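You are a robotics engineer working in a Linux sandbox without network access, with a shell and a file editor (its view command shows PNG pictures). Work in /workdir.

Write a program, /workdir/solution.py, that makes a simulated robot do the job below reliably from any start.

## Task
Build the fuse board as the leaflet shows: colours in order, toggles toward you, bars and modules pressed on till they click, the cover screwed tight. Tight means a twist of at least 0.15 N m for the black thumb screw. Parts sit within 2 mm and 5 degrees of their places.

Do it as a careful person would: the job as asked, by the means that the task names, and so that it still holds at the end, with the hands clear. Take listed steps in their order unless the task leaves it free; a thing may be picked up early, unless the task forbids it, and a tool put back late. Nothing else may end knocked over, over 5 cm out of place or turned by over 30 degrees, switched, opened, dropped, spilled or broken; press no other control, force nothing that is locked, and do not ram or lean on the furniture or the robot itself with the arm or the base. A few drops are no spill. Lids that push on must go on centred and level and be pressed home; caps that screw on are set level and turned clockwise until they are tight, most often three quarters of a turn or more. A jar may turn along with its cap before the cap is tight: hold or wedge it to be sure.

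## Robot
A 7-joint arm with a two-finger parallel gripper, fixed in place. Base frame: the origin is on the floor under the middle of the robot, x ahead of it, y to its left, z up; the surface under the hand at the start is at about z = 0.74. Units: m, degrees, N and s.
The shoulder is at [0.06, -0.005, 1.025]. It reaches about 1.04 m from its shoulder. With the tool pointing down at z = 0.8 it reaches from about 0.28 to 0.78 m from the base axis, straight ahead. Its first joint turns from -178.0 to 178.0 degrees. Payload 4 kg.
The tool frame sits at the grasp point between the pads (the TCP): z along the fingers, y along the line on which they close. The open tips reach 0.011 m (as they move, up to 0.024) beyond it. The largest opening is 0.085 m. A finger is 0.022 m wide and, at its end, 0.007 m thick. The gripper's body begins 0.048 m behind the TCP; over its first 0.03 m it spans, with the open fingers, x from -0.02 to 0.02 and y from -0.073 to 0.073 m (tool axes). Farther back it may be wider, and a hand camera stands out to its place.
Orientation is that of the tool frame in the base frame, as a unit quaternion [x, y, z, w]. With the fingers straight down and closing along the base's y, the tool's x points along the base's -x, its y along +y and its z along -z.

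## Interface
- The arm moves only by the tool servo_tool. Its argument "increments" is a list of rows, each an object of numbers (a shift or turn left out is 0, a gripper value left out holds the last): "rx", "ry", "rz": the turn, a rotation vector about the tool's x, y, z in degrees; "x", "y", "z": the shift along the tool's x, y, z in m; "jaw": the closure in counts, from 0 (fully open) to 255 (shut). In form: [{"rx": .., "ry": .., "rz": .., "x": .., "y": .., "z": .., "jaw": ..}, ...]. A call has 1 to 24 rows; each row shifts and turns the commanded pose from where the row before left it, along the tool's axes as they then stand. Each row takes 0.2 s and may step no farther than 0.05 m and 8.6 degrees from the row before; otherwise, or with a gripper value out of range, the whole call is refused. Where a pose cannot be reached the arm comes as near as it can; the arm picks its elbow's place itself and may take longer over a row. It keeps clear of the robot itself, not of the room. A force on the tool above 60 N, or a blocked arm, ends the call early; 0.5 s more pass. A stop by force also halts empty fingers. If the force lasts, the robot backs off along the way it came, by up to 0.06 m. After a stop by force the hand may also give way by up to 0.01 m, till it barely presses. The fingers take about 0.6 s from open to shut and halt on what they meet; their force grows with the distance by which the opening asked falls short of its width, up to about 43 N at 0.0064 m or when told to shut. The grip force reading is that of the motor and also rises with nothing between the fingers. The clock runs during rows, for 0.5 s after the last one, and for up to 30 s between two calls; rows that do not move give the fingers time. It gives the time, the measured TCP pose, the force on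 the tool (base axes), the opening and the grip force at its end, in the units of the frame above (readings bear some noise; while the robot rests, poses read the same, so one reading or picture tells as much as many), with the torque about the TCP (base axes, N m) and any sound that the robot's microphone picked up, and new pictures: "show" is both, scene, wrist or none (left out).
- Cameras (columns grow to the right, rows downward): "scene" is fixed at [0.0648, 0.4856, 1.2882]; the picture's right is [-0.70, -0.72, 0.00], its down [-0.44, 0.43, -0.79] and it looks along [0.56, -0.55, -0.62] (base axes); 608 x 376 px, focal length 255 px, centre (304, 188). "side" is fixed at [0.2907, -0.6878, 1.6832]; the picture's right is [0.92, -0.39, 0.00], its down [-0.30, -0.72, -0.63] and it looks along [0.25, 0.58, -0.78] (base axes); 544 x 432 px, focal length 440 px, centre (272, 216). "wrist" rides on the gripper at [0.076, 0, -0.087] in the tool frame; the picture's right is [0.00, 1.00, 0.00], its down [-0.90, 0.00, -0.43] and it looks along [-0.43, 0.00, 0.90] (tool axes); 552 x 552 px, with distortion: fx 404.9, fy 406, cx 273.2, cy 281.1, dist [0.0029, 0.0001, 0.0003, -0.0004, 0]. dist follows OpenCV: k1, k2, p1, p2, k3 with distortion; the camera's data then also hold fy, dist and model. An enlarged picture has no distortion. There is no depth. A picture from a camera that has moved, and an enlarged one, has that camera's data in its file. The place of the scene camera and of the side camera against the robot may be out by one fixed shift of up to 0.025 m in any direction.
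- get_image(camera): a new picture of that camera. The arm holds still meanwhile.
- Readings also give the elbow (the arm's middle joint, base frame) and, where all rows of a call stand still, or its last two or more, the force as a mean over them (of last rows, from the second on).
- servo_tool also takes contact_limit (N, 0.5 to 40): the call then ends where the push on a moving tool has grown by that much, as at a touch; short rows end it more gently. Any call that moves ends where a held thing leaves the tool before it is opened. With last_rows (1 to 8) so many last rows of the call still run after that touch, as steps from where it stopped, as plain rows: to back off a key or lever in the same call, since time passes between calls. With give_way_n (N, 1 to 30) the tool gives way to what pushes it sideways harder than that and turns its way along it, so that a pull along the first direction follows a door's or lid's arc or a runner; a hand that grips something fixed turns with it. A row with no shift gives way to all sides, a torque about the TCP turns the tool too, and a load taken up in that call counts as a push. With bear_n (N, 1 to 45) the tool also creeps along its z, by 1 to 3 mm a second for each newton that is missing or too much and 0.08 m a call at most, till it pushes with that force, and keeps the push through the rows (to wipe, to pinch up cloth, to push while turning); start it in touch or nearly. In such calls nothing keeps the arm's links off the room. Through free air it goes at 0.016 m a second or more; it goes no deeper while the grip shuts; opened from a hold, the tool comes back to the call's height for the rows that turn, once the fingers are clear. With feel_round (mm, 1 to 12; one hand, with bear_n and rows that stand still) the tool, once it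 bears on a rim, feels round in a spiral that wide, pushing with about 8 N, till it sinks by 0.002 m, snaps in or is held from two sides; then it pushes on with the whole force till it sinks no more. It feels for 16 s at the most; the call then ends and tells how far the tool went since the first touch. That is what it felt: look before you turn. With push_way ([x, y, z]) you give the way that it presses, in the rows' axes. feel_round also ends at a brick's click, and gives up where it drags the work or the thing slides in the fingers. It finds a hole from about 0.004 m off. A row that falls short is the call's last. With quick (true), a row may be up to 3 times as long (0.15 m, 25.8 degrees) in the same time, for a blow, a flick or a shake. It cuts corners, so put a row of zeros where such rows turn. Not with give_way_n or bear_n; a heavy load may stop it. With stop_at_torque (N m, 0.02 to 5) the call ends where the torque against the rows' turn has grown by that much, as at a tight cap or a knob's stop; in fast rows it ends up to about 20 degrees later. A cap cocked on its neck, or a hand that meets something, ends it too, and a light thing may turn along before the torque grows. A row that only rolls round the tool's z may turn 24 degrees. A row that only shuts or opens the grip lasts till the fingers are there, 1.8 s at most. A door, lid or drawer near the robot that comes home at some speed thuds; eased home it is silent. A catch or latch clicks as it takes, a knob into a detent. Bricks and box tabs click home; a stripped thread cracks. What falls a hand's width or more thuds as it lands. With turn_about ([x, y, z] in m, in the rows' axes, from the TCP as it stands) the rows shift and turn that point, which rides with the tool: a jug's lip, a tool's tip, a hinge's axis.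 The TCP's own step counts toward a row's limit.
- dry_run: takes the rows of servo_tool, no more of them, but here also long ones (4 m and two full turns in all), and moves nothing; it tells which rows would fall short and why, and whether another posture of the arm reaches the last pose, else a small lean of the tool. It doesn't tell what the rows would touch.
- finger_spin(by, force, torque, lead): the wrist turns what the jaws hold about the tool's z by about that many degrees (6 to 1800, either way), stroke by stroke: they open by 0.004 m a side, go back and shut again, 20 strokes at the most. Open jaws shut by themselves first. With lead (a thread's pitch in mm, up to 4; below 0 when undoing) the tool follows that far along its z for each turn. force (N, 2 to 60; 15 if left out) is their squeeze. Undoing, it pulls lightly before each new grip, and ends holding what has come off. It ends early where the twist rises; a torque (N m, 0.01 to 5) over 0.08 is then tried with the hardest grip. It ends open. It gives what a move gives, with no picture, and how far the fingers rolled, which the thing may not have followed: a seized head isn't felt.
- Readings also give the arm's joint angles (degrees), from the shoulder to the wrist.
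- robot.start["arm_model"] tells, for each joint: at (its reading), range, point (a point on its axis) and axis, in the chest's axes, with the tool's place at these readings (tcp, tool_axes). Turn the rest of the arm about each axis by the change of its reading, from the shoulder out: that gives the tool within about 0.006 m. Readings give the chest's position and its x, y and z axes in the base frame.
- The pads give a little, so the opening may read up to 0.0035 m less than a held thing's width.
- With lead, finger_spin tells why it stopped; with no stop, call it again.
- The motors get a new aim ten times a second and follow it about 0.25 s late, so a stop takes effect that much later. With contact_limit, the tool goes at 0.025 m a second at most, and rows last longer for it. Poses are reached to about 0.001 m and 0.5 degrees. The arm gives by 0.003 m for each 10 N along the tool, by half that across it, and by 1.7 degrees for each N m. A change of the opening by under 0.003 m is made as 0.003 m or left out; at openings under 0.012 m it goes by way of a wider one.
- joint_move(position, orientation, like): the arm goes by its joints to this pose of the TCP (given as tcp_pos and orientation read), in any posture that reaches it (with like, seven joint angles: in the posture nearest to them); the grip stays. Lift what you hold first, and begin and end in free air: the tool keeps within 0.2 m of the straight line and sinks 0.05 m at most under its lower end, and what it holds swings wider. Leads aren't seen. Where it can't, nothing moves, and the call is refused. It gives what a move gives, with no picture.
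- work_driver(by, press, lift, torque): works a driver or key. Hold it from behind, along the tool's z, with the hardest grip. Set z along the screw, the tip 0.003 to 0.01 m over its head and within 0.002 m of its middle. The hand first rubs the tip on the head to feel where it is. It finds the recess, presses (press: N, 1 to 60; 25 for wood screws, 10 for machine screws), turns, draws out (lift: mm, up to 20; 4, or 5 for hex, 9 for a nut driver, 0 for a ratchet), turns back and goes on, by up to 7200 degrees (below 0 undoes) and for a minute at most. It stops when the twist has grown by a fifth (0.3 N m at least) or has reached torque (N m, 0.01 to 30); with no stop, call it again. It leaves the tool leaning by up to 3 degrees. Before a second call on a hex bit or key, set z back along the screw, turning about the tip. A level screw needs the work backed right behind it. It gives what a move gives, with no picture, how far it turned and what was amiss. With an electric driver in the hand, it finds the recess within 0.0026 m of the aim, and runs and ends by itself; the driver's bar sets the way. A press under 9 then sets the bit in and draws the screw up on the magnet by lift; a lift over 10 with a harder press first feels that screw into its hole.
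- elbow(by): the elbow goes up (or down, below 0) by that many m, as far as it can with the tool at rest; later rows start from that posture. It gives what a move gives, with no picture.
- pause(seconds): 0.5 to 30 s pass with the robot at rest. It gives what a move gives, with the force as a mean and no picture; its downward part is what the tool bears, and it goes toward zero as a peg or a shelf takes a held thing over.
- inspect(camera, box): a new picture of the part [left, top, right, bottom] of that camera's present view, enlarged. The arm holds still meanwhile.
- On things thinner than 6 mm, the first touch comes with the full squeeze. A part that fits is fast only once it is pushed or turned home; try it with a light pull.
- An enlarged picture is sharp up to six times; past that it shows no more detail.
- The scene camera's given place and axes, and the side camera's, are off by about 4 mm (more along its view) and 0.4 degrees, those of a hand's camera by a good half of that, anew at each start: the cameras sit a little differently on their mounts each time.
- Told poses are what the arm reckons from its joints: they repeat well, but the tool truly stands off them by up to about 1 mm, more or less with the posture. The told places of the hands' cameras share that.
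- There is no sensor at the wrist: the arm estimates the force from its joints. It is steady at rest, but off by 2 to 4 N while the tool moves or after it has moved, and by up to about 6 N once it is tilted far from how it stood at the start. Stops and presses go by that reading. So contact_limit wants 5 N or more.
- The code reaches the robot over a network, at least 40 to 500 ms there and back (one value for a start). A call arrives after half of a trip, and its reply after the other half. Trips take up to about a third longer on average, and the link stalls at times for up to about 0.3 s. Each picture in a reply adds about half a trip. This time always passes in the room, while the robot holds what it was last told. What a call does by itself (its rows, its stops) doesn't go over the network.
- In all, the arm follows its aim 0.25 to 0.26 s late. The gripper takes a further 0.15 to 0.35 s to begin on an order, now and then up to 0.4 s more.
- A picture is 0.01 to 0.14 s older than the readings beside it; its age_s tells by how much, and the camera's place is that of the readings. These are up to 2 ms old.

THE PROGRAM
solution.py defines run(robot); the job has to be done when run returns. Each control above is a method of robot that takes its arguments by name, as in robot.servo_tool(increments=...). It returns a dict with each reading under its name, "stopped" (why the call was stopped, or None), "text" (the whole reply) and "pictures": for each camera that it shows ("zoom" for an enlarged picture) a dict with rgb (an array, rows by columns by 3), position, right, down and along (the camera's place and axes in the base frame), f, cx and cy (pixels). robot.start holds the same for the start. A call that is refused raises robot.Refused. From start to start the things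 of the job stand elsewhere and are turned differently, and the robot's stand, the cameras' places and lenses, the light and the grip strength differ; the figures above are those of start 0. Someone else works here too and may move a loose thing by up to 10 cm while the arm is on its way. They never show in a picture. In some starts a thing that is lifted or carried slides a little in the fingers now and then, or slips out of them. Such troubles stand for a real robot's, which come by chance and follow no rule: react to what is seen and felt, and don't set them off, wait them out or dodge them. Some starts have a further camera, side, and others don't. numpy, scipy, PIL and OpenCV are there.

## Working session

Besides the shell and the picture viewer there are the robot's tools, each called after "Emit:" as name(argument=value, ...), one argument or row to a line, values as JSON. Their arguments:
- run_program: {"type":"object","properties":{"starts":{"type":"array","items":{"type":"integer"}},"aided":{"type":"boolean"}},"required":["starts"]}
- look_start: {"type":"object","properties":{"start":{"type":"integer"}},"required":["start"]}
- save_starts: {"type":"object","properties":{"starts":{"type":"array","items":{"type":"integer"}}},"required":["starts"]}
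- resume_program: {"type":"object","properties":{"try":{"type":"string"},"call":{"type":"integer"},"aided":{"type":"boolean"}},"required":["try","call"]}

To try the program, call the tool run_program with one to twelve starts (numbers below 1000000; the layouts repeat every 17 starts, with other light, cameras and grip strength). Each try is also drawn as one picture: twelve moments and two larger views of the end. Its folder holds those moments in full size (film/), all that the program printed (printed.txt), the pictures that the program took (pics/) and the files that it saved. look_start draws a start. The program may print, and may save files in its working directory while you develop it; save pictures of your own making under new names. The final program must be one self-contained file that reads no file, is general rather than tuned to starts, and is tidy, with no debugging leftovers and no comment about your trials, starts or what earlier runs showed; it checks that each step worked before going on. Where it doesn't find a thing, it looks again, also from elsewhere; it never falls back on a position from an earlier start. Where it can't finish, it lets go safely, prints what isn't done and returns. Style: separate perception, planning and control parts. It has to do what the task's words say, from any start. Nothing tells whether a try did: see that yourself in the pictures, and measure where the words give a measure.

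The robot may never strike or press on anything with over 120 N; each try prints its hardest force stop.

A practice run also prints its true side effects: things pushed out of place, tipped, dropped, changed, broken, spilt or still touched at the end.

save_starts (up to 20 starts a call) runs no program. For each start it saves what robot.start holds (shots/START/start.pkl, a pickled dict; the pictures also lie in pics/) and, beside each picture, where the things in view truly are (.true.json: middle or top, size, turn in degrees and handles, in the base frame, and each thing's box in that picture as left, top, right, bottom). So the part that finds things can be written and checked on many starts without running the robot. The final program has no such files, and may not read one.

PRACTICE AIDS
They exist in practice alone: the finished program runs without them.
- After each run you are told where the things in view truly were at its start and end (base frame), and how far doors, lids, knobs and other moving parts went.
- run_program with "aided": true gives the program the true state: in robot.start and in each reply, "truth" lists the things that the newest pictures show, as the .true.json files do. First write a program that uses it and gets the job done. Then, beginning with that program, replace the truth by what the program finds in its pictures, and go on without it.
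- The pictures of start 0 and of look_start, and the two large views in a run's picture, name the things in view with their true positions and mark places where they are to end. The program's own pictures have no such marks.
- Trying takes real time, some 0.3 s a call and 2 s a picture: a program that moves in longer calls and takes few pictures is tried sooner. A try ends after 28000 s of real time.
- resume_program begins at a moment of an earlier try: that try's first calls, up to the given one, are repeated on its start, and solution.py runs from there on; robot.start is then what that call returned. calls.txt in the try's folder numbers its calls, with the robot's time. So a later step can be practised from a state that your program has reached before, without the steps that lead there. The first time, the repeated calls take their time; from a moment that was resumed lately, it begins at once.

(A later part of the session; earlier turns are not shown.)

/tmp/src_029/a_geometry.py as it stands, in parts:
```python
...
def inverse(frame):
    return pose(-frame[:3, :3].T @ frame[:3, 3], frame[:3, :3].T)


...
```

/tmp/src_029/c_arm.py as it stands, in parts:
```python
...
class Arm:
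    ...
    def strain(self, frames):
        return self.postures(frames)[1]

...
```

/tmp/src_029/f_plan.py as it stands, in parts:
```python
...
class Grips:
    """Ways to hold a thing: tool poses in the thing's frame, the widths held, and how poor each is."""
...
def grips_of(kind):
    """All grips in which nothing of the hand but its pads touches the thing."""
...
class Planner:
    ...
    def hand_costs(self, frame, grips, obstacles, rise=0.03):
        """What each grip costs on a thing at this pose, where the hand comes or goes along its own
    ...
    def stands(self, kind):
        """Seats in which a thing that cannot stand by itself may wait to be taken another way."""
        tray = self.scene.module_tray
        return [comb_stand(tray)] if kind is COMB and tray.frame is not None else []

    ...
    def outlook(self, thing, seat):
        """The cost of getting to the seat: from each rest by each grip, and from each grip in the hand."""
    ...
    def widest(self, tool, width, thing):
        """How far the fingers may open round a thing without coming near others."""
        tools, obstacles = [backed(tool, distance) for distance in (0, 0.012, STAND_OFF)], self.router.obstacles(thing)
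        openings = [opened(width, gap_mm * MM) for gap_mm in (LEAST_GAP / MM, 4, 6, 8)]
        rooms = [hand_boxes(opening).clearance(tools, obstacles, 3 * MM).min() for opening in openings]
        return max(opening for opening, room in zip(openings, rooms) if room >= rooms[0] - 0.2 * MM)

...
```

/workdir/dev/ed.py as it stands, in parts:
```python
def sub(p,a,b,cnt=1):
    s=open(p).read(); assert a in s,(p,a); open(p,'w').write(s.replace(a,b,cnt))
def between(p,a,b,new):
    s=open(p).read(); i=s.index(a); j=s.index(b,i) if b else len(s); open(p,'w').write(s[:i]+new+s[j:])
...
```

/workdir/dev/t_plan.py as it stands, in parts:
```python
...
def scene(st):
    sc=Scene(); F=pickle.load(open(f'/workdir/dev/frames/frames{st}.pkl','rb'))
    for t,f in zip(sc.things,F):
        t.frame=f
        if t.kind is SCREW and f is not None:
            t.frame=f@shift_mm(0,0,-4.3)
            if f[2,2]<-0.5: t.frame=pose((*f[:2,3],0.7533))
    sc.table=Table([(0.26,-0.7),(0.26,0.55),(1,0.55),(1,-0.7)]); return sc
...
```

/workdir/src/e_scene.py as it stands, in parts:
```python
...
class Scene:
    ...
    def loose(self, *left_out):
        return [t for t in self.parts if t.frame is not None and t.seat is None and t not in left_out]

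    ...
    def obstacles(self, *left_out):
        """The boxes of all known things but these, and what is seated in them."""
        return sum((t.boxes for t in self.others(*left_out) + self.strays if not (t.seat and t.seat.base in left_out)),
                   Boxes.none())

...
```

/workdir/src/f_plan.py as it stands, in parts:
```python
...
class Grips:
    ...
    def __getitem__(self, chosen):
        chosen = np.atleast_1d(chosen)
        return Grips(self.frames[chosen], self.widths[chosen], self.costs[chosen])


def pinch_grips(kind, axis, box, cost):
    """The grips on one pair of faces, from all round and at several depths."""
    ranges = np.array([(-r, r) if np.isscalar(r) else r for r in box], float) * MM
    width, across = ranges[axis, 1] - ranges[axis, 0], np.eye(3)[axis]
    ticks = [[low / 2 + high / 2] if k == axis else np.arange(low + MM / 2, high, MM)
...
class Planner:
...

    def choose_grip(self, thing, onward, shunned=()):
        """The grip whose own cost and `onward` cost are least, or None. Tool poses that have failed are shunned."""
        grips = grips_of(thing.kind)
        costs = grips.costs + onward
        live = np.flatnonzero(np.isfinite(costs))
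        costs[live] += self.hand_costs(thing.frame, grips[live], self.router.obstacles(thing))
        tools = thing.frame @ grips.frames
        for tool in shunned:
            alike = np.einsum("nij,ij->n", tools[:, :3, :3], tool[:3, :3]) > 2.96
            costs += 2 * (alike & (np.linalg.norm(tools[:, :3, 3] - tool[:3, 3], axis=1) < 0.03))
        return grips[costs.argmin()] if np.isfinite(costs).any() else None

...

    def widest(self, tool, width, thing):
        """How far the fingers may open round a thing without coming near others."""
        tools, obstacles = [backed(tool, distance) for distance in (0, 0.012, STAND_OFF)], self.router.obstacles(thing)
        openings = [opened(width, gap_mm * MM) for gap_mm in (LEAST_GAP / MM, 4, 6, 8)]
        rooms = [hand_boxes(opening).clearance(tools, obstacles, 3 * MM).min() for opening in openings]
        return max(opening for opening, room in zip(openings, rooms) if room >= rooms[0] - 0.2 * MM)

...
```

```bash
cd /workdir; cat src/h_job.py
```

```text
# ======================================================================================
# Control: going, looking and handling
# ======================================================================================


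class Worker:
    """Looks for things, takes them up and sets them down."""

    def __init__(self, robot):
        self.hand, self.arm, self.scene = Hand(robot), Arm(robot.start), Scene()
        self.camera, self.router = Camera(self.hand), Router(self.arm, self.scene)
        self.planner = Planner(self.router)
        self.sweeps = 0

    # ---- going

    def travel(self, goal, opening=None, tolerance=0.0):
        """Goes by a clear way; if the arm falls short, it takes up a fresh posture and tries once more."""
        hand = self.hand
        heavy = bool(hand.hold) and hand.hold.thing.kind is CASE
        pace = 0.5 if heavy else 1.0
        if hand.wound_up and not heavy:
            self.stretch(goal)
        for last in (heavy, True):
            corners = self.router.route(hand.aim, goal, max(hand.opening, opening or 0), hand.hold, low=heavy)
            if corners and (hand.follow(corners, opening, pace) or gap(hand.tool, goal)[0] < tolerance):
                return
            if corners and hand.stopped:
                raise Setback(hand.stopped)
            if last:
                raise OutOfReach("the arm fell short" if corners else "there is no clear way")
            self.stretch(goal)

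    def stretch(self, toward):
        """Rises well clear of everything, and brings the arm into its easiest posture there.

        A wound-up wrist may have to get there by way of a pose in which it is nearly straight."""
        self.withdraw()
        bearing, *_, roll = polar(toward)
        roll = np.clip(roll, -1.6, 1.6)
        rest, straight = unpolar([(bearing, 0.42, 1.06, 0, 0, roll), (bearing, 0.6, 1.06, 0, -0.8, roll)])
        self.hand.follow([self.router.via(self.hand.aim, 1.0, 0.55)])
        for tool in (rest, straight, rest):
            if self.hand.jump(tool, self.arm.postures(tool)[0][0]) and tool is rest:
                return
        self.hand.follow([rest])

    def withdraw(self):
        """Rises until the hand, and what it holds, is above all things on the table; the case stays low."""
        hand = self.hand
        rise = CRUISE_Z - laden_boxes(FULL_OPENING, hand.hold).at(hand.aim).lowest()
        if rise > 0 and not (hand.hold and hand.hold.thing.kind is CASE):
            first = raised(hand.aim, min(rise, 0.02))
            hand.follow([first, self.router.via(first, hand.aim[2, 3] + rise + MM, 1)])
        hand.anchor()

    def overhead(self, bearing, radius, height, slant):
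        """The tool pose that has the camera at this place, looking down and outward by the slant."""
        swing = turn(Z, bearing)
        camera = pose(swing @ (radius, 0, height) + ARM_AXIS, swing @ turn(Y, -slant) @ np.c_[-Y, -X, -Z])
        return camera @ inverse(self.camera.mount)

    # ---- looking

    def sweep_table(self):
        """Pictures of the whole table, taken from other places each time."""
        hand = self.hand
        side = 1 if hand.tool[1, 3] > 0 else -1
        aside, inward = ((0, 0), (11, 0.05), (-11, 0.1))[self.sweeps % 3]
        self.sweeps += 1
        ends = [(end * side * 54, 0.53 + inward / 2, 1.17, 17 - 50 * inward) for end in (1, -1)]
        near = [(side * bearing + aside, 0.44 - inward / 2, 1.17, 3) for bearing in (45, 22, 0, -22, -45)]
        far = [(side * bearing + aside, 0.69 - inward, 1.15, 150 * inward) for bearing in (-42, -21, 0, 21, 42)]
        stations = [ends[0], *near, ends[1], *far, (aside, 0.56, 1.17, 26)]
        first = self.overhead(*stations[0])
        hand.jump(first, self.arm.postures(first)[0][0])
        pictures = []
        for station in stations:
            hand.follow([self.overhead(*station)], FULL_OPENING)
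            pictures.append(self.camera.snap())
        return pictures

    def survey(self):
        """Gets to know the camera and the table, and takes stock of what is on it."""
        camera, scene = self.camera, self.scene
        pictures = self.sweep_table()
        camera.gains = colour_gains(pictures)
        self.calibrate()
        pictures = [Picture(p.rgb, p.frame @ camera.correction, p.focal, p.centre, p.tool, p.opening, camera.gains)
                    for p in pictures]
        grid, bare = mat_map(pictures[:-1])
        scene.table = Table(grid[bare][:, :2])
        scene.take_stock(pictures)
        self.follow_up(pictures)
        if scene.missing(scene.things):
            self.look_over(pictures)

    def calibrate(self):
        """Finds the camera's true place from the finger pads."""
        for bearing in (0, 25, -25):
            self.hand.follow(list(unpolar([math.radians(bearing), 0.36, 0.95, 0, 0, 0])), 0.045)
            self.hand.set_opening(0.045)
            correction = camera_correction(self.camera.snap(carry(self.hand.tool, (0, 0, 0.005)), 0.04))
            if correction is not None:
                self.camera.correction = correction
                return

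    def look_at(self, thing, count, before=()):
        """Close pictures of a thing from sides that differ, also from those of earlier pictures."""
        pictures, eyes = [], [picture.eye for picture in before]
        for tool in self.router.viewpoints(thing, self.camera.mount, self.hand.hold, self.hand.aim, count, eyes):
            with contextlib.suppress(OutOfReach):
                self.travel(tool, FULL_OPENING, tolerance=0.03)
                pictures.append(self.camera.snap(thing.middle, thing.shape.radius + 0.018))
        return pictures

    def look_round(self, place, reach, before=()):
        """Takes stock of what lies round a place; returns the pictures, with the earlier ones."""
        pictures = [*before, *self.look_at(Thing(SPOT, pose((*place[:2], TABLE_Z))), 3, before)]
        self.scene.review(pictures, around(place, reach))
        self.verify_finds()
        return pictures

    def look_over(self, before=()):
        """Takes stock of the whole table afresh."""
        self.stretch(self.hand.aim)
        pictures = [*before, *self.sweep_table()]
        self.scene.review(pictures, SEARCH_AREA)
        self.follow_up(pictures)

    def follow_up(self, pictures):
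        """Takes a closer look at doubtful finds, and at whatever in these pictures might be a missing part."""
        self.verify_finds()
        visited = []
        for thing in self.scene.parts:
            for place in self.scene.hints(thing.kind, pictures) if self.scene.missing([thing]) else []:
                if thing.frame is None and all(np.linalg.norm(place - other) > 0.06 for other in visited):
                    visited.append(place)
                    self.look_round(place, 0.1)

    def verify_finds(self):
        """Examines the doubtful finds, and so drops the false ones."""
        for thing in self.scene.loose():
            if thing.doubt >= GRAVE_DOUBT and not self.scene.is_nested(thing):
                try:
                    self.examine(thing)
                except Setback:
                    self.withdraw()

    def look_for(self, thing):
        """Looks round where a thing was last seen, and then over the whole table."""
        place, thing.last_seen, pictures = thing.last_seen, None, []
        for reach in (0.14, 0.24) if place is not None else ():
            pictures = self.look_round(place, reach, pictures)
            if any(t.kind is thing.kind and t.seat is None for t in self.scene.others()):
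                return
        self.look_over()

    def find(self, thing):
        """Makes sure that a large thing's place is known."""
        if thing.frame is None:
            self.look_for(thing)
            if thing.frame is None:
                raise Setback(f"the {thing.kind.name} is not to be seen")
            self.examine(thing, 3)
        return thing

    def examine(self, thing, count=2):
        """Finds a thing's pose from close pictures, with more of them if in doubt; returns the pictures."""
        pictures = []
        for more in (count, 2):
            pictures += self.look_at(thing, more, pictures)
            fit = self.scene.refine(thing, pictures)
            if fit is not None:
                as_thought = thing.kind.gap(fit.frame, thing.frame)[1] < 15
                thing.frame, thing.doubt = fit.frame, 0.9 * MM
                if plausible(fit, CREDIBLE if as_thought else 0.7):
                    break
        if fit is None:
            thing.lose()
            raise Setback("it is not where it was")
        self.scene.touch_up(pictures, thing)
        return pictures

    def check_hold(self, radius=0.0):
        """Finds how the held thing sits in the fingers now; returns the picture."""
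        hold = self.hand.hold
        thing, before = hold.thing, hold.frame
        picture = self.camera.snap(thing.middle, max(thing.shape.radius + 0.012, radius))
        fit = self.scene.in_hand(hold, picture)
        if fit is None:
            raise Setback("it does not sit in the fingers as it should")
        thing.frame = fit.as_seen_in(picture)
        hold.frame = inverse(picture.tool) @ thing.frame
        distance, angle = gap(inverse(before), inverse(hold.frame))
        if distance > 3.5 * MM or angle > 6:
            raise Surprise("it slid in the fingers")
        return picture

    # ---- handling

    def last_look(self, thing):
        """From just above a thing: its pose as seen from there, or None if it does not seem to be there."""
        picture = self.camera.snap(thing.middle, thing.shape.radius + 0.012)
        views = self.scene.views([picture], thing)
        fit = Fit(thing.kind, thing.frame, views, UNMOVED, pose(thing.middle), (2.5, 1.5, 0.8, 0.5))
        return None if fit.sight > 0.15 and (fit.support < 0.38 or fit.agreement < 0.3) else fit.as_seen_in(picture)

    def pick(self, thing, grip):
        """Takes a thing by a grip, and lifts it a little."""
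        hand, frame, width = self.hand, grip.frames[0], grip.widths[0]
        opening = self.planner.widest(thing.frame @ frame, width, thing)
        self.travel(backed(thing.frame @ frame, STAND_OFF), opening)
        seen = self.last_look(thing)
        if seen is None:
            before = thing.frame
            self.withdraw()
            self.examine(thing)
            if gap(before, thing.frame, thing.shape.middle)[0] > 2 * MM or thing.kind.gap(before, thing.frame)[1] > 4:
                raise Setback("it has been moved")
            seen = before
            self.travel(backed(seen @ frame, STAND_OFF), opening)
        tool = seen @ frame
        there = self.scoop(tool, thing) if opening - width < 3 * MM else self.reach(tool)
        if there:
            hand.set_opening(max(width - 8 * MM, 0))
        if not there or not -4 * MM < hand.opening - width < 2.5 * MM:
            self.back_off(opening)
            raise Setback("the fingers did not get hold of it")
        between_pads = twist(inverse(hand.tool) @ tool) * (1, 0, 1, 0, 1, 0)
        hand.hold = Hold(thing, untwist(between_pads) @ inverse(frame), width)
        if thing.kind is CASE:
            hand.line(raised(hand.aim, 0.012), 0.006)
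        elif not hand.line(raised(hand.aim, 0.03), 0.005, contact_limit=20):
            self.let_go()
            raise Setback("it is caught on something")

    def reach(self, tool):
        """Brings the open fingers down round a thing; False if something kept them from it."""
        hand, way = self.hand, tool[:3, 2]
        hand.line(backed(tool, 0.026), 0.005, contact_limit=12)
        return hand.steer(tool, way, 2) or gap(hand.tool, tool)[0] < 2 * MM or hand.steer(tool, way, 1, 10)

    def scoop(self, tool, thing):
        """Gets the fingers round a thing that barely fits; False if something kept them from it."""
        hand = self.hand
        beside, *onward = self.planner.scoop(tool, thing)
        hand.line(backed(beside, 0.025), 0.005)
        if not hand.steer(beside, beside[:3, 2], 2) and gap(hand.tool, beside)[0] > 2.5 * MM:
            return False
        hand.servo([hand.aim @ inverse(beside) @ step for step in onward], contact_limit=10)
        return gap(hand.tool, tool)[1] < 3.5

    def put_down(self, frame, check=True):
        """Lowers the held thing to a pose until it touches, and lets go."""
        hand, hold = self.hand, self.hand.hold
        height = 0.012 if hold.thing.kind is CASE else 0.03
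        self.travel(raised(frame @ inverse(hold.frame), height))
        if check:
            self.check_hold()
        tool = frame @ inverse(hold.frame)
        if hand.line(raised(tool, 4 * MM), 0.004, contact_limit=10):
            hand.lower(0.011, 6, 0.8 * MM)
        if check and hand.tool[2, 3] - tool[2, 3] > 6 * MM:
            self.scene.strays.append(Thing(hold.thing.kind, frame))
            raise Setback("something is in the way")
        self.let_go()

    def let_go(self):
        hand, hold = self.hand, self.hand.hold
        hand.hold = None
        self.back_off(self.planner.widest(hand.tool, hold.width, hold.thing))

    def back_off(self, opening):
        self.hand.set_opening(opening)
        self.hand.line(backed(self.hand.aim, STAND_OFF), 0.01)
        self.hand.anchor()
        self.withdraw()

    def get_clear(self):
        """After a setback: sets down what is held, and brings the hand into free air."""
        hand = self.hand
        for _ in range(3):
                self.withdraw()
                if hand.hold:
                    self.put_down(self.planner.any_rest(hand.hold), check=False)
                return
            if hand.hold:
                hand.lower(hand.hold.boxes.at(hand.tool).lowest() - TABLE_Z + 5 * MM, 6)
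                self.let_go()


# ======================================================================================
# The job
# ======================================================================================

MOST_ATTEMPTS = 20
TIGHT_TORQUE = 0.33
STIFF_TORQUE = 0.4
LOW_HOVER = 0.016
# Where to aim, in mm from the seat, after each miss.
NUDGES = ((0, 0), (-1, 0), (0, -1.3), (0, 1.3), (1.3, 0), (0, 0), (-1, -1.5), (-1, 1.5), (-2, 0), (2, 0))


class Builder(Worker):
    """Builds the board, step by step."""

    def __init__(self, robot):
        super().__init__(robot)
        self.seats = leaflet_seats(self.scene.case)
        self.shunned, self.failures = [], collections.Counter()
        self.in_work = self.from_rest = None
        self.clicks_before = 0

    @property
    def clicked(self):
        """Whether a click has been heard in the present step."""
        return self.hand.clicks > self.clicks_before

    def steps(self):
        """The leaflet's steps in their order. Each is called until it tells that it is done."""
        fits = [(f"fit the {seat.kind.name}", functools.partial(self.fill, seat)) for seat in self.seats]
        turning = [("stand the case facing the robot", self.square_case)]
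        screwing = [("tighten the thumb screw", functools.partial(self.tighten, seat))
                    for seat in self.seats if seat.kind is SCREW]
        first_module = next(k for k, seat in enumerate(self.seats) if seat.kind in MODULES)
        return turning + fits[:first_module] + turning + fits[first_module:] + screwing

    def build(self):
        """Returns the names of the steps that are not done."""
        steps = [("look the table over", lambda: self.survey() or True)] + self.steps()
        for k, (name, step) in enumerate(steps):
            if not self.persist(name, step):
                return [name for name, _ in steps[k:]]
        return []

    def persist(self, name, step):
        """Tries a step until it is done. Whatever goes wrong, the hand is brought clear before it goes on."""
        self.shunned, self.in_work, self.clicks_before = [], None, self.hand.clicks
        for _ in range(MOST_ATTEMPTS):
            try:
                if step():
                    return True
            except Exception as setback:
                print(f"Could not {name} yet: {setback}.")
                self.failures[self.in_work] += 1
                if not isinstance(setback, Surprise) or self.in_work is self.scene.case:
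                    self.get_clear()
        self.get_clear()
        return False

    # ---- the case

    def square_case(self):
        """Carries the case by its rail to where it faces the robot, unless it stands well already."""
        case = self.find(self.scene.case)
        if self.in_work is None and any(thing.seat for thing in self.scene.parts) and self.planner.case_place() is None:
            return True
        self.examine(case, 3)
        place = self.planner.case_place()
        if place is None or self.failures[case] > 3:
            return True
        self.in_work = case
        onward = self.planner.hand_costs(place, grips_of(CASE), self.router.obstacles(case))
        grip = self.planner.choose_grip(case, onward)
        if grip is None:
            return True
        self.pick(case, grip)
        self.put_down(place)
        return False

    # ---- from the table to the hand

    def spare(self, seat):
        """The loose thing for a seat that lies in the case already, or else promises the least trouble."""
        things = [t for t in self.scene.things if t.kind is seat.kind and t.seat is None]
        astray = [t for t in things if t.frame is None and t.last_seen is not None]
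        if astray or all(t.frame is None for t in things):
            self.look_for((astray + things)[0])
        known = [t for t in things if t.frame is not None]
        if not known:
            raise Setback("it is not to be seen")
        return min(known, key=lambda t: (not self.scene.in_case(t), self.failures[t] // 2, t is not self.in_work,
                                         t.frame[2, 2] < 0.95, t.middle[0]))

    def take(self, thing, seat):
        """Picks up a part for a seat, or else moves what keeps the hand from it; True if it holds the part."""
        self.from_rest, from_hand = self.planner.outlook(thing, seat)
        grip = self.planner.choose_grip(thing, from_hand, self.shunned)
        if grip is None:
            self.set_aside(self.planner.blocker(thing, seat) or thing)
            return False
        self.shunned.append(thing.frame @ grip.frames[0])
        self.pick(thing, grip)
        self.check_hold()
        return True

    def set_aside(self, thing):
        """Moves a part to a free place on the mat, at worst turned just as it lies."""
        self.examine(thing)
        onward = np.minimum(self.planner.rest_costs(thing, grips_of(thing.kind)).min(0), 4 * REGRASP_COST)
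        grip = self.planner.choose_grip(thing, onward, self.shunned)
        if grip is None:
            raise Setback(f"the hand cannot get at the {thing.kind.name}")
        self.shunned.append(thing.frame @ grip.frames[0])
        self.pick(thing, grip)
        self.put_down(self.planner.any_rest(self.hand.hold, elsewhere=True), check=False)

    # ---- from the hand to the seat

    def fill(self, seat):
        """Brings a part one move nearer to its seat; True once it is home."""
        self.find(seat.base)
        if seat.kind is COMB:
            self.find(self.scene.module_tray)
        if self.hand.hold is None:
            thing = self.in_work = self.spare(seat)
            if self.settle(thing, seat, self.examine(thing, 3 if thing.kind in (ENTRY, SCREW) else 2)):
                return True
            if self.push_on_top(thing, seat) or not self.take(thing, seat):
                return False
        thing = self.hand.hold.thing
        target, place = self.planner.destination(self.hand.hold, seat, self.from_rest)
        if target is None:
            self.put_down(place)
            return False
        self.insert(target, place)
        self.let_go()
        thing.frame = raised(target.base.frame @ place, target.proud)
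        if target is not seat:
            return False
        return self.settle(thing, seat, [self.camera.snap(thing.middle, max(thing.shape.radius + 0.02, 0.06))])

    def insert(self, seat, place):
        """Slides the held thing into a seat and presses it till it clicks, with a few tries."""
        hand, base = self.hand, seat.base
        for _ in range(3):
            base.doubt = math.hypot(base.doubt, 0.6 * MM)
            home = self.approach(seat, place)
            if home is not None and self.slide_in(seat, home) and self.press(seat, place):
                return
            self.failures[seat] += 1
            hand.bear(2, 3)
            clear = base.frame[2, 3] + place[2, 3] + seat.depth + 0.012
            hand.line(raised(hand.aim, clear - hand.hold.thing.frame[2, 3]), 0.005)
            hand.anchor()
        self.get_clear()
        self.examine(base, 3)
        raise Setback("it does not go in")

    def approach(self, seat, place):
        """Brings the held thing to the seat's gate; returns the tool pose for home, or None if it is held up.

        A part of the row passes its neighbour's top with room to spare, and then keeps close to its side."""
        hand = self.hand
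        along, across = seat.base.frame[:3, :2].T * MM
        nudge = np.array(NUDGES[self.failures[seat] % len(NUDGES)]) @ (along, across) - 0.5 * along * seat.in_row
        self.travel(raised(seat.base.frame @ place @ inverse(hand.hold.frame), seat.depth + 0.012))
        deep = seat.depth > seat.gate + LOW_HOVER
        home = self.line_up(seat, place, 1.2 * MM if deep else 0.5 * MM)
        if deep:
            hand.line(pose(seat.depth * Z + (2.5 * along + nudge) * seat.in_row) @ home, 0.004, contact_limit=10)
            hand.line(raised(hand.aim, -0.01), 0.004, contact_limit=10)
            hover = raised(home, seat.gate + LOW_HOVER)
            if not hand.line(hover, 0.004, contact_limit=10):
                if hand.tool[2, 3] - home[2, 3] > seat.depth - 0.01:
                    return None
                hand.line(raised(hand.aim, hover[2, 3] - hand.aim[2, 3]), 0.004, contact_limit=12)
            home = self.line_up(seat, place, 0.5 * MM)
        home = pose(nudge) @ home
        hand.steer(raised(home, seat.gate + MM), Z, 4, point=hand.hold.frame[:3, 3])
        return home

    def line_up(self, seat, place, error):
        """Looks at the held thing and its seat in one picture; returns the tool pose for home."""
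        base, picture = seat.base, self.check_hold(0.06)
        for doubt, support in ((base.doubt, 0.3), (GRAVE_DOUBT, 0.45)):
            fit = self.scene.locate(base, [picture], base.frame @ place, doubt)
            if fit.support > support:
                base.doubt = doubt
                base.adjust(fit.as_seen_in(picture), base.frame @ place, error)
                break
        else:
            if fit.sight > 0.02 and self.failures[base, seat] < 2:
                self.failures[base, seat] += 1
                self.withdraw()
                base.lose()
                raise Surprise(f"the {base.kind.name} is not where it was")
        return base.frame @ place @ inverse(self.hand.hold.frame)

    def slide_in(self, seat, home):
        """Lowers the held thing as far as it goes freely, feeling for the way if need be; True if far enough."""
        hand = self.hand
        for limit in (7, 11, 15) if seat.force else (7, 10):
            hand.lower(hand.tool[2, 3] - home[2, 3] + 5 * MM, limit, 0.003)
            if hand.tool[2, 3] - home[2, 3] < seat.catch:
                return True
        if self.failures[seat] and not seat.in_row:
            hand.bear(9, feel_round=3)
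            hand.lower(hand.tool[2, 3] - home[2, 3] + 5 * MM, 7, 0.003)
        return hand.tool[2, 3] - home[2, 3] < seat.catch

    def press(self, seat, place):
        """Presses the held thing home; False if it has not found its place, and must not be let go.

        A click draws the part to its very place, which tells where its base is."""
        hand, base = self.hand, seat.base
        if seat.in_row:
            for force in (seat.force, seat.force + 12):
                if not self.clicked:
                    hand.bear(force)
            if not self.clicked:
                return False
        elif seat.force and not self.clicked:
            hand.nudge_down(seat.force)
        hand.bear(2, 5)
        offset = (hand.hold.thing.frame - base.frame @ place)[:3, 3]
        if seat.force and self.clicked and abs(offset[2]) < 2.5 * MM:
            base.adjust(pose(offset) @ base.frame, base.frame @ place, 0.5 * MM)
        return self.clicked or not seat.force or offset[2] < 3 * MM

    def push_on_top(self, thing, seat):
        """Presses with shut fingers on a part that is in its holes but has not clicked; False if that is no use."""
        distance, angle = thing.kind.gap(thing.frame, seat.frame)
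        unclicked = seat.force and not seat.in_row and not self.clicked
        if not unclicked or distance > 7 * MM or angle > 8 or self.failures[thing, seat] > 2:
            return False
        tool = self.planner.fingertips_on(thing)
        if tool is None:
            return False
        self.failures[thing, seat] += 1
        self.travel(raised(tool, 0.015), 0.0)
        self.hand.lower(0.025, 7, 0.003)
        self.hand.bear(seat.force + 12)
        self.hand.bear(2, 3)
        self.back_off(0.0)
        return True

    def settle(self, thing, seat, pictures):
        """Counts a part as fitted if these pictures show it in its seat, and it has clicked where it should."""
        if not self.scene.in_case(thing) or (seat.force and not self.clicked):
            return False
        part = Fit(thing.kind, thing.frame, self.scene.views(pictures, thing), FREE / 8)
        seen = inverse(self.scene.locate(seat.base, pictures, seat.frame, seat.base.doubt).frame) @ part.frame
        home = thing.kind.gap(seen, seat.place)[0] < 8 * MM if seat.force else seat.holds(seen)
        if home and plausible(part, 0.4):
            thing.settle(seat, seen if thing.kind is SCREW else thing.kind.nearest(seat.place, seen))
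        return thing.seat is seat

    # ---- the screws

    def tighten(self, seat):
        """Turns a screw that stands in its hole until it holds against the torque, and sees that it is down."""
        case = self.find(seat.base)
        if self.in_work is not None:
            self.examine(case, 3)
        screw = self.in_work = next((thing for thing in self.scene.parts if thing.seat is seat), None)
        if screw is None:
            self.fill(seat)
            return False
        tight = self.turn_down(screw, seat, float(np.clip(self.screw_height(screw, seat), 0, seat.catch)))
        screw.frame = raised(seat.frame, 0 if tight else seat.proud / 2)
        if self.screw_height(screw, seat) > 0.6 * seat.proud or not tight:
            raise Setback("it is not down tight")
        return True

    def screw_height(self, screw, seat):
        """How high over home a screw stands, from close pictures. They also tell just where its hole is."""
        self.examine(screw)
        offset = (screw.frame - seat.frame)[:3, 3]
        if np.linalg.norm(offset[:2]) > 5 * MM:
            screw.lose()
            raise Setback("it does not stand in its hole")
        seat.base.frame = pose(0.8 * offset * (1, 1, 0)) @ seat.base.frame
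        screw.frame = raised(seat.frame, offset[2])
        return offset[2]

    def turn_down(self, screw, seat, height):
        """Turns a screw stroke by stroke, by some more than its height asks; True if it held against the torque."""
        hand = self.hand
        tight, stiff, span = False, False, None
        while not tight and height > -4 * THREAD_PITCH:
            stroke = self.planner.stroke(screw, seat.frame, max(height, 0))
            if stroke is None:
                raise Setback("the fingers have no room to turn it")
            tool, first, last = stroke
            start = tool @ turned(Z, first)
            if span is None or not span[0] <= first <= span[1]:
                self.withdraw()
                self.travel(raised(start, 0.02), KNOB_CLEAR)
                hand.line(raised(start, 4 * MM), 0.004, contact_limit=12)
            else:
                hand.roll(math.degrees(polar(start)[5] - polar(hand.aim)[5]))
            if gap(hand.tool, hand.aim)[0] > 4 * MM or hand.stopped or not hand.line(start, 0.004):
                raise Setback("something is in the fingers' way")
            span = first, last
            if stiff or height < -3 * THREAD_PITCH:
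                tight, stiff = hand.twist_tight(min(last - first, 70), TIGHT_TORQUE), False
            else:
                stiff = self.roll_knob(last - first)
            height -= THREAD_PITCH * max(polar(hand.tool)[5] - polar(start)[5], 0.3) / (2 * math.pi)
        self.back_off(KNOB_CLEAR)
        return tight

    def roll_knob(self, angle):
        """Takes hold of the knob between the fingers, turns it and lets go; True if it grew stiff."""
        hand = self.hand
        hand.set_opening(KNOB_WIDTH - 3 * MM)
        try:
            if hand.opening < KNOB_WIDTH - 2 * MM:
                raise Setback("the fingers did not get hold of it")
            return not hand.roll(angle, stop_at_torque=STIFF_TORQUE)
        finally:
            hand.set_opening(KNOB_CLEAR)


def run(robot):
    undone = Builder(robot).build()
    print("Not done: " + "; ".join(undone) + "." if undone else "The fuse board is built.")
```

```bash
cd /workdir; cat src/c_arm.py; cat dev/t_x.py; cat dev/lib.py
```

```text
# ======================================================================================
# The robot's own body: gripper outline and arm kinematics
# ======================================================================================

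FULL_OPENING = 85.3 * MM
PAD_HALF_WIDTH = 11 * MM


def tip_reach(opening):
    """How far the finger tips stand out beyond the TCP at this opening."""
    return math.sqrt((57.5 * MM) ** 2 - (opening / 2 - 5.7 * MM) ** 2) - 33.1 * MM


def finger_boxes(opening):
    """Both fingers with their links, in the tool frame."""
    face, tip = opening / 2 / MM, tip_reach(opening) / MM
    rows = []
    for side in (-1, 1):
        rows += [((0, side * (face + 4), tip - 19), 0, (11, 4, 19)),
                 ((0, side * (face + 10.5), tip - 22), 0, (7.5, 3, 19)),
                 ((0, side * (face + 16.6), tip - 29), side * 20.5, (9, 6, 24)),
                 ((0, side * (face + 16), tip - 49), 0, (17, 16, 10)),
                 ((0, side * (face + 77) / 2, (tip - 150) / 2), 0, (20, (71 - face) / 2, (tip + 38) / 2))]
    return boxes_from(rows)


def boxes_from(rows):
    return Boxes(np.array([r[0] for r in rows], float) * MM, np.array([turn(X, r[1]) for r in rows]),
                 np.array([r[2] for r in rows], float) * MM)


PALM_BOXES = boxes_from([((0, 0, -74), 0, (20, 45, 26)),
                         ((0, 0, -120), 0, (39, 40, 24)),
                         ((-45, 0, -103), 0, (11, 18, 20)),
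                         ((80, 0, -97), 0, (20, 22, 20)),
                         ((50, 0, -115), 0, (16, 12, 12)),
                         ((55, 0, -150), 0, (23, 46, 14)),
                         ((0, 0, -205), 0, (46, 46, 62)),
                         ((0, 0, -310), 0, (62, 62, 52))])


@functools.lru_cache(maxsize=None)
def hand_boxes(opening):
    return finger_boxes(opening) + PALM_BOXES


def lean(tools):
    """How far tool poses are from pointing straight down, in degrees."""
    return np.degrees(np.arccos(np.clip(-tools[..., 2, 2], -1, 1)))


class Arm:
    """Closed-form kinematics of the arm, near enough to judge reach and to choose a posture."""

    SWIVELS = np.radians(np.arange(-60, 61, 10))
    MARGINS = (6, 6, 6, 3, 30, 4, 12)

    def __init__(self, start):
        model = start["arm_model"]
        points = np.array(model["point"]) + start["chest position"]
        self.shoulder = points[1]
        self.upper = np.linalg.norm(points[3] - points[1])
        self.fore = np.linalg.norm(points[5] - points[3])
        self.hand = np.linalg.norm(np.array(model["tcp"]) - model["point"][5])
        self.limits = np.array(model["range"])
        chain = np.eye(3)
        for angle, axis in zip(model["at"], (Z, Y, -Z, Y, -Z, Y, -Z)):
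            chain = chain @ turn(axis, angle)
        self.flange = chain.T @ np.array(model["tool_axes"]).T

    def _wrist(self, frames):
        """Where the wrist is from the shoulder, and how far."""
        wrist = frames[:, :3, 3] - self.hand * frames[:, :3, 2] - self.shoulder
        return wrist, np.linalg.norm(wrist, axis=1)

    def bend(self, frames):
        """The least angle between tool and forearm, wherever the elbow is. The wrist winds up where it passes zero."""
        wrist, span = self._wrist(frames)
        cosines = ((frames[:, :3, 2] * unit(wrist)).sum(1),
                   (span ** 2 + self.fore ** 2 - self.upper ** 2) / (2 * span * self.fore))
        tool, forearm = np.degrees(np.arccos(np.clip(cosines, -1, 1)))
        return tool - forearm

    def postures(self, frames):
        """For each tool pose, the best joint angles and their strain; the strain is inf out of reach."""
        frames = np.asarray(frames).reshape(-1, 4, 4)
        wrist, span = self._wrist(frames)
        spare, bend = self.upper + self.fore - span, self.bend(frames)
        line = unit(wrist)
        across = unit(np.cross(Z, line))
        along = np.minimum((self.upper ** 2 - self.fore ** 2 + span ** 2) / (2 * span), self.upper)
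        out = np.sqrt(self.upper ** 2 - along ** 2)
        elbow = (along[:, None] * line)[:, None] + out[:, None, None] * (
            np.cos(self.SWIVELS)[:, None] * np.cross(line, across)[:, None]
            + np.sin(self.SWIVELS)[:, None] * across[:, None])
        q1, q2, first = self._swing(unit(elbow))
        q3, q4, second = self._swing(np.einsum("fsji,fsj->fsi", first, unit(wrist[:, None] - elbow)))
        rest = (first @ second).swapaxes(-1, -2) @ (frames[:, None, :3, :3] @ self.flange.T)
        q5, q6, third = self._swing(rest[..., 2])
        roll = third.swapaxes(-1, -2) @ rest
        q7 = np.arctan2(roll[..., 1, 0], roll[..., 0, 0])
        joints = np.degrees(np.stack([q1, q2, -q3, q4, -q5, q6, -q7], -1))
        leaning_back = abs(joints[..., 2:3]) > 90
        joints = np.where(leaning_back, wrap(joints * (1, -1, 1, 1, 1, 1, 1) + (180, 0, 180, 0, 0, 0, 0)), joints)
        room = np.minimum(joints - self.limits[:, 0], self.limits[:, 1] - joints)
        strain = ((np.maximum(1 - room / (30, 20, 30, 15, 60, 15, 50), 0) ** 2).sum(-1) * 2
                  + (joints[..., 2] / 90) ** 2 * 0.5 + self.SWIVELS ** 2 * 1.2)
        best = np.arange(len(frames)), (strain + 100 * (room < self.MARGINS).any(-1)).argmin(1)
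        strain = strain[best] + np.maximum(1 - spare / 0.04, 0) ** 2 + 1.5 * np.maximum((25 - bend) / 17, 0) ** 2
        out_of_reach = (room[best] < self.MARGINS).any(-1) | (spare < 0.006) | (bend < -15)
        return joints[best], np.where(out_of_reach, np.inf, strain)

    def strain(self, frames):
        return self.postures(frames)[1]

    @staticmethod
    def _swing(direction):
        """The turns about z and then y that take z onto the direction, and their rotation."""
        about_z = np.arctan2(direction[..., 1], direction[..., 0])
        about_y = np.arccos(np.clip(direction[..., 2], -1, 1))
        side = np.stack([-np.sin(about_z), np.cos(about_z), 0 * about_z], -1)
        return about_z, about_y, np.stack([np.cross(side, direction), side, direction], -1)
exec(open('/workdir/dev/lib.py').read())
for run,n,pic_n in (('029_start147',728,760),('029_start158',662,718),('029_start158',662,757)):
    s,sc,seats,pl=getstate(run,n); p,sc2=getp(run,pic_n)
    for t,u in zip(sc.things,sc2.things):
        if t.seat is None: t.frame=u.frame
    seat=[x for x in seats if x.kind is COMB][0]; comb=sc.comb
    k,fr,w=p.d['hold']; hold=Hold(comb,fr,w); f=sc.in_hand(hold,p); planned=Hold(comb,fr,w); hold.frame=inverse(p.tool)@f.as_seen_in(p)
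    for st in (pl.stands(COMB)[0],seat):
      for name,h in (('planned',planned),('actual',hold)):
        print(run,name,st is seat)
        for tw in st.twins():
            tool=st.base.frame@tw@inverse(h.frame); T=np.array([tool,raised(tool,.02),backed(tool,STAND_OFF)])
            j,sn=pl.arm.postures(T); ob=pl.router.obstacles(comb); wide=opened(w,LEAST_GAP)
            print('   strain',sn,'bend',pl.arm.bend(T),j[0].round(),'room',[round(float(1000*hand_boxes(o).clearance(q,ob,.008)[0]),1) for o,q in ((w,tool),(wide,tool),(wide,backed(tool,.012)),(wide,backed(tool,STAND_OFF)),(w,raised(tool,.015)),(w,raised(tool,.03)))])
import sys,glob,time,pickle,os; sys.path.insert(0,'/workdir/dev')
os.environ['OMP_NUM_THREADS']=os.environ['OPENBLAS_NUM_THREADS']='1'
for _f in sorted(glob.glob('/workdir/src/*.py')): exec(compile(open(_f).read(),_f,'exec'))
from mont import load,mont
cv2.setNumThreads(1)
np.set_printoptions(precision=2,suppress=True,linewidth=170)
def told(p):
    U,_,W=np.linalg.svd(np.c_[p['right'],p['down'],p['along']]); return pose(p['position'],U@W)
def mount(S): return untwist(np.mean([twist(inverse(p['tool'])@told(p)) for p in S if 'tool' in p],0))
def pic(p,M,C=np.eye(4),gains=1.0): return Picture(p['rgb'],told(p)@C,p['f'],(p['cx']-.5,p['cy']-.5),told(p)@inverse(M),p['width'],gains)
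def overlay(p,items,sc=1,view=None,im=None):
    im=cv2.resize(p.rgb if im is None else im,None,fx=sc,fy=sc,interpolation=cv2.INTER_CUBIC)
    for k,T in items:
        i,_=visible_edges(k.shape,carry(inverse(T),p.eye)); P=carry(T,k.shape.edge_points[i])
        if view is not None: P=P[view.in_sight(P)[1]]
        for u in (p.project(P)[0]+.5)*sc-.5:
            if abs(u).max()<5000: cv2.circle(im,tuple((u*16).round().astype(int)),12,(255,0,255),-1,cv2.LINE_AA,4)
    return im
def shade_im(p): return cv2.resize(np.array([v[0] for v in SHADES.values()],np.uint8)[p.shades],None,fx=2,fy=2,interpolation=cv2.INTER_NEAREST)
def ypr(T): return np.r_[T[:3,3]*1000,Rotation.from_matrix(T[:3,:3]).as_euler('ZYX',degrees=True)].round(1)
def getp(run,n):
    d=pickle.load(open(glob.glob(f'/workdir/runs/{run}*/p/{n}.pkl')[0],'rb')); p=Picture(cv2.imdecode(d['png'],1),*d['args']); sc=Scene()
    for t,f in zip(sc.things,d['frames']): t.frame=f
    sc.table=Table([(0,0),(0,1),(1,0)]); sc.table.planes=d['table']; p.d=d; return p,sc
def getstate(run,n):
    s=pickle.load(open(glob.glob(f'/workdir/runs/{run}*/state{n}.pkl')[0],'rb')); sc=Scene(); seats=leaflet_seats(sc.case)
    sc.table=Table([(0,0),(0,1),(1,0)]); sc.table.planes=s['table']
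    for t,f,z in zip(sc.things,s['frames'],s['seats']):
        t.frame=f
        if z is not None: t.settle(seats[z],inverse(sc.case.frame)@f)
    arm=Arm(s['start']); R=Router(arm,sc); return s,sc,seats,Planner(R)
```

```bash
cd /workdir; cat dev/ed.py; cat > /tmp/e1.py <<'EOF'
exec(open('/workdir/dev/ed.py').read())
sub(C,"""        strain = strain[best] + np.maximum(1 - spare / 0.04, 0) ** 2 + 1.5 * np.maximum((25 - bend) / 17, 0) ** 2
""","""        strain = (strain[best] + np.maximum(1 - spare / 0.04, 0) ** 2 + 1.5 * np.maximum((25 - bend) / 17, 0) ** 2
                  + 4 * np.maximum((0.014 - spare) / 0.008, 0) ** 2)
""")
between(F,"    def choose_grip(self","    def widest(self",'''    def grip_costs(self, thing, onward):
        """For each grip, the cost of taking a thing where it lies, with the `onward` cost."""
        grips = grips_of(thing.kind)
        costs = grips.costs + onward
        live = np.flatnonzero(np.isfinite(costs))
        costs[live] += self.hand_costs(thing.frame, grips[live], self.router.obstacles(thing))
        return costs

    def choose_grip(self, thing, onward, shunned=(), futile=()):
        """The grip that costs least, or None. It shuns tool poses that have failed, and grips that led nowhere."""
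        grips, costs = grips_of(thing.kind), self.grip_costs(thing, onward)
        for tool in shunned:
            costs += 2 * grips.near(inverse(thing.frame) @ tool)
        for frame in futile:
            costs += 2 * np.any([grips.near(twin @ frame) for twin in thing.kind.symmetries], axis=0)
        return grips[costs.argmin()] if np.isfinite(costs).any() else None

    def blocker(self, thing, seat, gain):
        """A loose part without which the way of a thing to its seat would cost less by `gain`, or None."""
        def least_cost():
            return self.grip_costs(thing, self.outlook(thing, seat)[1]).min()

        places = [thing.middle] + [stand.frame[:3, 3] for stand in self.stands(thing.kind) + [seat]]
        distances = {part: np.linalg.norm(part.middle - places, axis=1).min() for part in self.scene.loose(thing)}
        frames = {part: part.frame for part in sorted(distances, key=distances.get)[:4] if distances[part] < 0.2}
        wanted = least_cost() - gain
        try:
            for part in frames if wanted > 1 else ():
                part.frame = None
                if least_cost() < wanted:
                    return part
        finally:
            for part, frame in frames.items():
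                part.frame = frame
        return None

''')
sub(F,'''        return Grips(self.frames[chosen], self.widths[chosen], self.costs[chosen])
''','''        return Grips(self.frames[chosen], self.widths[chosen], self.costs[chosen])

    def near(self, frame):
        """Which of the grips are much like this one."""
        alike = np.einsum("nij,ij->n", self.frames[:, :3, :3], frame[:3, :3]) > 2.96
        return alike & (np.linalg.norm(self.frames[:, :3, 3] - frame[:3, 3], axis=1) < 0.03)
''')
EOF
python /tmp/e1.py; grep -n "symmetries" src/*.py | head -20; sed -n 1,80p dev/hooks.py
```

```text
def sub(p,a,b,cnt=1):
    s=open(p).read(); assert a in s,(p,a); open(p,'w').write(s.replace(a,b,cnt))
def between(p,a,b,new):
    s=open(p).read(); i=s.index(a); j=s.index(b,i) if b else len(s); open(p,'w').write(s[:i]+new+s[j:])
G,B,A,V,E,F,C,H=['/workdir/src/'+n+'.py' for n in 'a_geometry b_parts c_arm d_vision e_scene f_plan g_control h_job'.split()]
src/b_parts.py:145:        self.symmetries = [turned(Z, 360 * k / symmetry) for k in range(symmetry)]
src/b_parts.py:150:        return max((frame @ s for s in self.symmetries), key=lambda f: np.sum(f[:3, :3] * other[:3, :3]))
src/b_parts.py:252:        return [self.place @ twin for twin in self.kind.symmetries[::3 if self.kind.round else 1]]
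src/d_vision.py:441:             + frames[order, None, :3, 3] for s in kind.symmetries[:1 if kind.round else None]]
src/f_plan.py:94:        for twin in kind.symmetries[:12:2] if kind.round else [np.eye(4)]:


# ---------------------------------------------------------------- dev hooks
import pickle,sys,time,traceback,os,warnings; warnings.simplefilter("ignore")
cv2.setNumThreads(1)
np.set_printoptions(precision=1,suppress=True,linewidth=200)
LOG=open('log.txt','w',buffering=1); DEV=dict(calls=0,ref=None,t=0,npic=0,b=None,sb=0)
KN={'stopped','text','time','tcp_pos','orientation','wrist_force','moment','gripper_width','grip_force','joint angles','elbow','chest position','chest axes','pictures','mean force',"joints allow a turn about the tool's z of",'truth'}
_print=print
def log(*a): _print(*a,file=LOG)
def print(*a):
    log('!!',f"#{DEV['calls']}",*a); DEV['sb']+=1
    if sys.exc_info()[1] is not None and not isinstance(sys.exc_info()[1],Setback): log(traceback.format_exc())
    if not a[0].startswith('Could'): _print(a[0][:80],DEV['sb']-1,'setbacks')
class _Sup(contextlib.suppress):
    def __exit__(s,t,v,tb):
        if t: log('   suppressed',t.__name__,v) if issubclass(t,Setback) else log(''.join(traceback.format_exception(v)))
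        return super().__exit__(t,v,tb)
class contextlib: suppress=_Sup
def six(T): t=twist(T); return np.r_[t[:3]*1000,np.degrees(t[3:])].round(1)
def ypr(T): return None if T is None else np.r_[T[:3,3]*1000,Rotation.from_matrix(T[:3,:3]).as_euler('ZYX',degrees=True)].round(1)
class Spy:
    def __init__(s,r): s._r=r; s.start=r.start; s.Refused=r.Refused
    def __getattr__(s,n):
        f=getattr(s._r,n)
        def g(**k):
            DEV['calls']+=1
            try: r=f(**k)
            except s.Refused as e: log('   REFUSED',n,e); raise
            DEV['last']=r
            if n=='inspect': DEV['npic']+=1; return r
            DEV['t']=r.get('time')
            if 'tcp_pos' not in r: log('   ',n,r.get('text')); return r
            T=pose(r['tcp_pos'],Rotation.from_quat(r['orientation']).as_matrix()); b=DEV['b']
            e=six(inverse(b.hand.aim)@T) if b else 0
            rel='' if DEV['ref'] is None or b.scene.case.frame is None else 'rel'+str(np.r_[b.scene.case.frame[:3,:3].T@(T-DEV['ref'])[:3,3]*1000].round(1))
            st=(r['stopped'] or ''); st='TOUCH' if 'changed by as much' in st else 'TORQUE' if 'torque grew' in st else st and 'STOP:'+st[:200]
            log(f"   #{DEV['calls']} {r['time']:.0f}s {n[:2]}{len(k.get('increments',[]))}",' '.join(f'{a[:4]}={v}' for a,v in k.items() if a not in('increments','position','orientation','like','push_way')),(T[:3,3]*1000).round(1),f'e{np.linalg.norm(e[:3]):.1f}/{np.linalg.norm(e[3:]):.1f}',rel,'F',np.array(r['wrist_force']),f"w{r['gripper_width']*1000:.1f}",('q'+str(np.round(r['joint angles']).astype(int))) if len(k)<2 or n!='servo_tool' else '',st,{a:v for a,v in r.items() if a not in KN and not a.startswith('stopped in')} or '')
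            return r
        return g
def fs(f): return 'None' if f is None else f'{ypr(f.frame)} sight{f.sight:.1f} agr{f.agreement:.2f} new{f.news:.2f} sup{f.support:.2f} mk{f.marked:.2f}'
def hook(cls,name,before=None,after=None):
    f=getattr(cls,name)
    def g(self,*a,**k):
        if before: before(self,*a,**k)
        r=f(self,*a,**k)
        if after: after(self,r,*a,**k)
        return r
    setattr(cls,name,g)
def state(b): return dict(frames=[t.frame for t in b.scene.things],seats=[None if t.seat is None else b.seats.index(t.seat) for t in b.scene.things],table=b.scene.table.planes,corr=b.camera.correction,gains=b.camera.gains,aim=b.hand.aim,start={k:v for k,v in DEV['start'].items() if k!='pictures'},lens={k:v for k,v in b.camera.lens.items() if k!='rgb'},mount=b.camera.told_mount,doubt=[t.doubt for t in b.scene.things],step=DEV.get('step'))
def dump(b): pickle.dump(state(b),open(f"state{DEV['calls']}.pkl",'wb'))
def keep(b,p,*a,**k):
    os.makedirs('p',exist_ok=True); p.n=DEV['calls']; sc=DEV['b'].scene; h=DEV['b'].hand.hold
    pickle.dump(dict(png=cv2.imencode('.png',p.rgb,[cv2.IMWRITE_PNG_COMPRESSION,1])[1],args=(p.frame,p.focal,p.centre,p.tool,p.opening,p.gains),frames=[t.frame for t in sc.things],table=sc.table.planes,hold=h and (sc.things.index(h.thing),h.frame,h.width)),open(f"p/{p.n}.pkl",'wb'))
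def step(b,name,*a):
    DEV['ref']=None; DEV['step']=DEV.get('step',-1)+1; log(f"== {DEV['step']} {name} call {DEV['calls']} t {DEV['t']} cpu {time.process_time():.0f} pics {DEV['npic']}"); dump(b)
hook(Camera,'snap',None,keep)
hook(Builder,'persist',step)
hook(Worker,'survey',None,lambda b,r,*a,**k:[log('  S',t.kind.name,ypr(t.frame),t.doubt*1000) for t in b.scene.things]+[log('corr',six(b.camera.correction))])
hook(Scene,'refine',None,lambda s,r,t,p:log(' refine',t.kind.name,[getattr(q,"n",0) for q in p],ypr(t.frame),'->',fs(r)))
def _r0(s,*a): DEV['fr']=[t.frame for t in s.things]
hook(Scene,'review',_r0,lambda s,r,p,a:log(' review',[getattr(q,"n",0) for q in p],[(t.kind.name,ypr(t.frame)) for t,f in zip(s.things,DEV['fr']) if f is None or t.frame is None or not np.allclose(f,t.frame)]))
hook(Worker,'pick',lambda b,t,g,*a:(DEV.update(ref=None),log(' pick',t.kind.name,ypr(g.frames[0]),f'w{g.widths[0]*1000:.0f} c{g.costs[0]:.1f} lean{lean(t.frame@g.frames[0]):.0f}')))
hook(Scene,'in_hand',None,lambda s,r,h,p:log(' hold',DEV['calls'],'None' if r is None else f'{six(inverse(p.tool)@r.as_seen_in(p)@inverse(h.frame))} sup{r.support:.2f} agr{r.agreement:.2f}'))
hook(Worker,'put_down',lambda b,f,*a,**k:log(' put_down',ypr(f),f'lean{lean(f@inverse(b.hand.hold.frame)):.0f}'))
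_F=Fit.__init__
def _fi(s,*a,**k): _F(s,*a,**k); DEV['fit2']=DEV.get('fit'); DEV['fit']=(s.sight,s.agreement,s.support)
Fit.__init__=_fi
def lf(k='fit'): return 'sight%.2f agr%.2f sup%.2f'%DEV[k]
def _lu(b,r,seat,place,*a):
    DEV['ref']=r; log(' line_up',f'lean{lean(r):.0f}',lf(),'case',ypr(seat.base.frame)[[0,1,3]],f'doubt{seat.base.doubt*1000:.1f}')
hook(Builder,'line_up',None,_lu)
hook(Thing,'adjust',lambda t,f,a,e:log(' adjust',six(inverse(a)@f@inverse(t.frame)@a)[[0,1,2,5]],f'gain{t.doubt**2/(t.doubt**2+e**2):.2f} err{e*1000:.1f}'))
hook(Worker,'last_look',None,lambda b,r,t:log(' last_look',DEV['calls'],r is not None and (r-t.frame)[:3,3]*1000,lf()))
hook(Scene,'locate',None,lambda s,r,*a:DEV.update(loc=r))
hook(Seat,'holds',None,lambda s,r,p:log(' holds',r,six(inverse(s.place)@s.kind.nearest(p,s.place))))
hook(Builder,'settle',None,lambda b,r,t,s,p:b.scene.in_case(t) and log(' glance',DEV['calls'],r,lf('fit2'),lf()))
hook(Worker,'stretch',lambda *a:log(' stretch'))
hook(Planner,'blocker',None,lambda s,r,*a:log(' blocker',r and r.kind.name))
def restore(robot,path):Traceback (most recent call last):
  File "/tmp/e1.py", line 2, in <module>
    sub(C,"""        strain = strain[best] + np.maximum(1 - spare / 0.04, 0) ** 2 + 1.5 * np.maximum((25 - bend) / 17, 0) ** 2
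    ~~~^^^^^^^^^^^^^^^^^^^^^^^^^^^^^^^^^^^^^^^^^^^^^^^^^^^^^^^^^^^^^^^^^^^^^^^^^^^^^^^^^^^^^^^^^^^^^^^^^^^^^^^^^^^^^^^^^^^^^^^
    ""","""        strain = (strain[best] + np.maximum(1 - spare / 0.04, 0) ** 2 + 1.5 * np.maximum((25 - bend) / 17, 0) ** 2
    ^^^^^^^^^^^^^^^^^^^^^^^^^^^^^^^^^^^^^^^^^^^^^^^^^^^^^^^^^^^^^^^^^^^^^^^^^^^^^^^^^^^^^^^^^^^^^^^^^^^^^^^^^^^^^^^^^^^^^^^^^
                      + 4 * np.maximum((0.014 - spare) / 0.008, 0) ** 2)
                      ^^^^^^^^^^^^^^^^^^^^^^^^^^^^^^^^^^^^^^^^^^^^^^^^^^
    """)
    ^^^^
  File "<string>", line 2, in sub
AssertionError: ('/workdir/src/g_control.py', '        strain = strain[best] + np.maximum(1 - spare / 0.04, 0) ** 2 + 1.5 * np.maximum((25 - bend) / 17, 0) ** 2\n')
```

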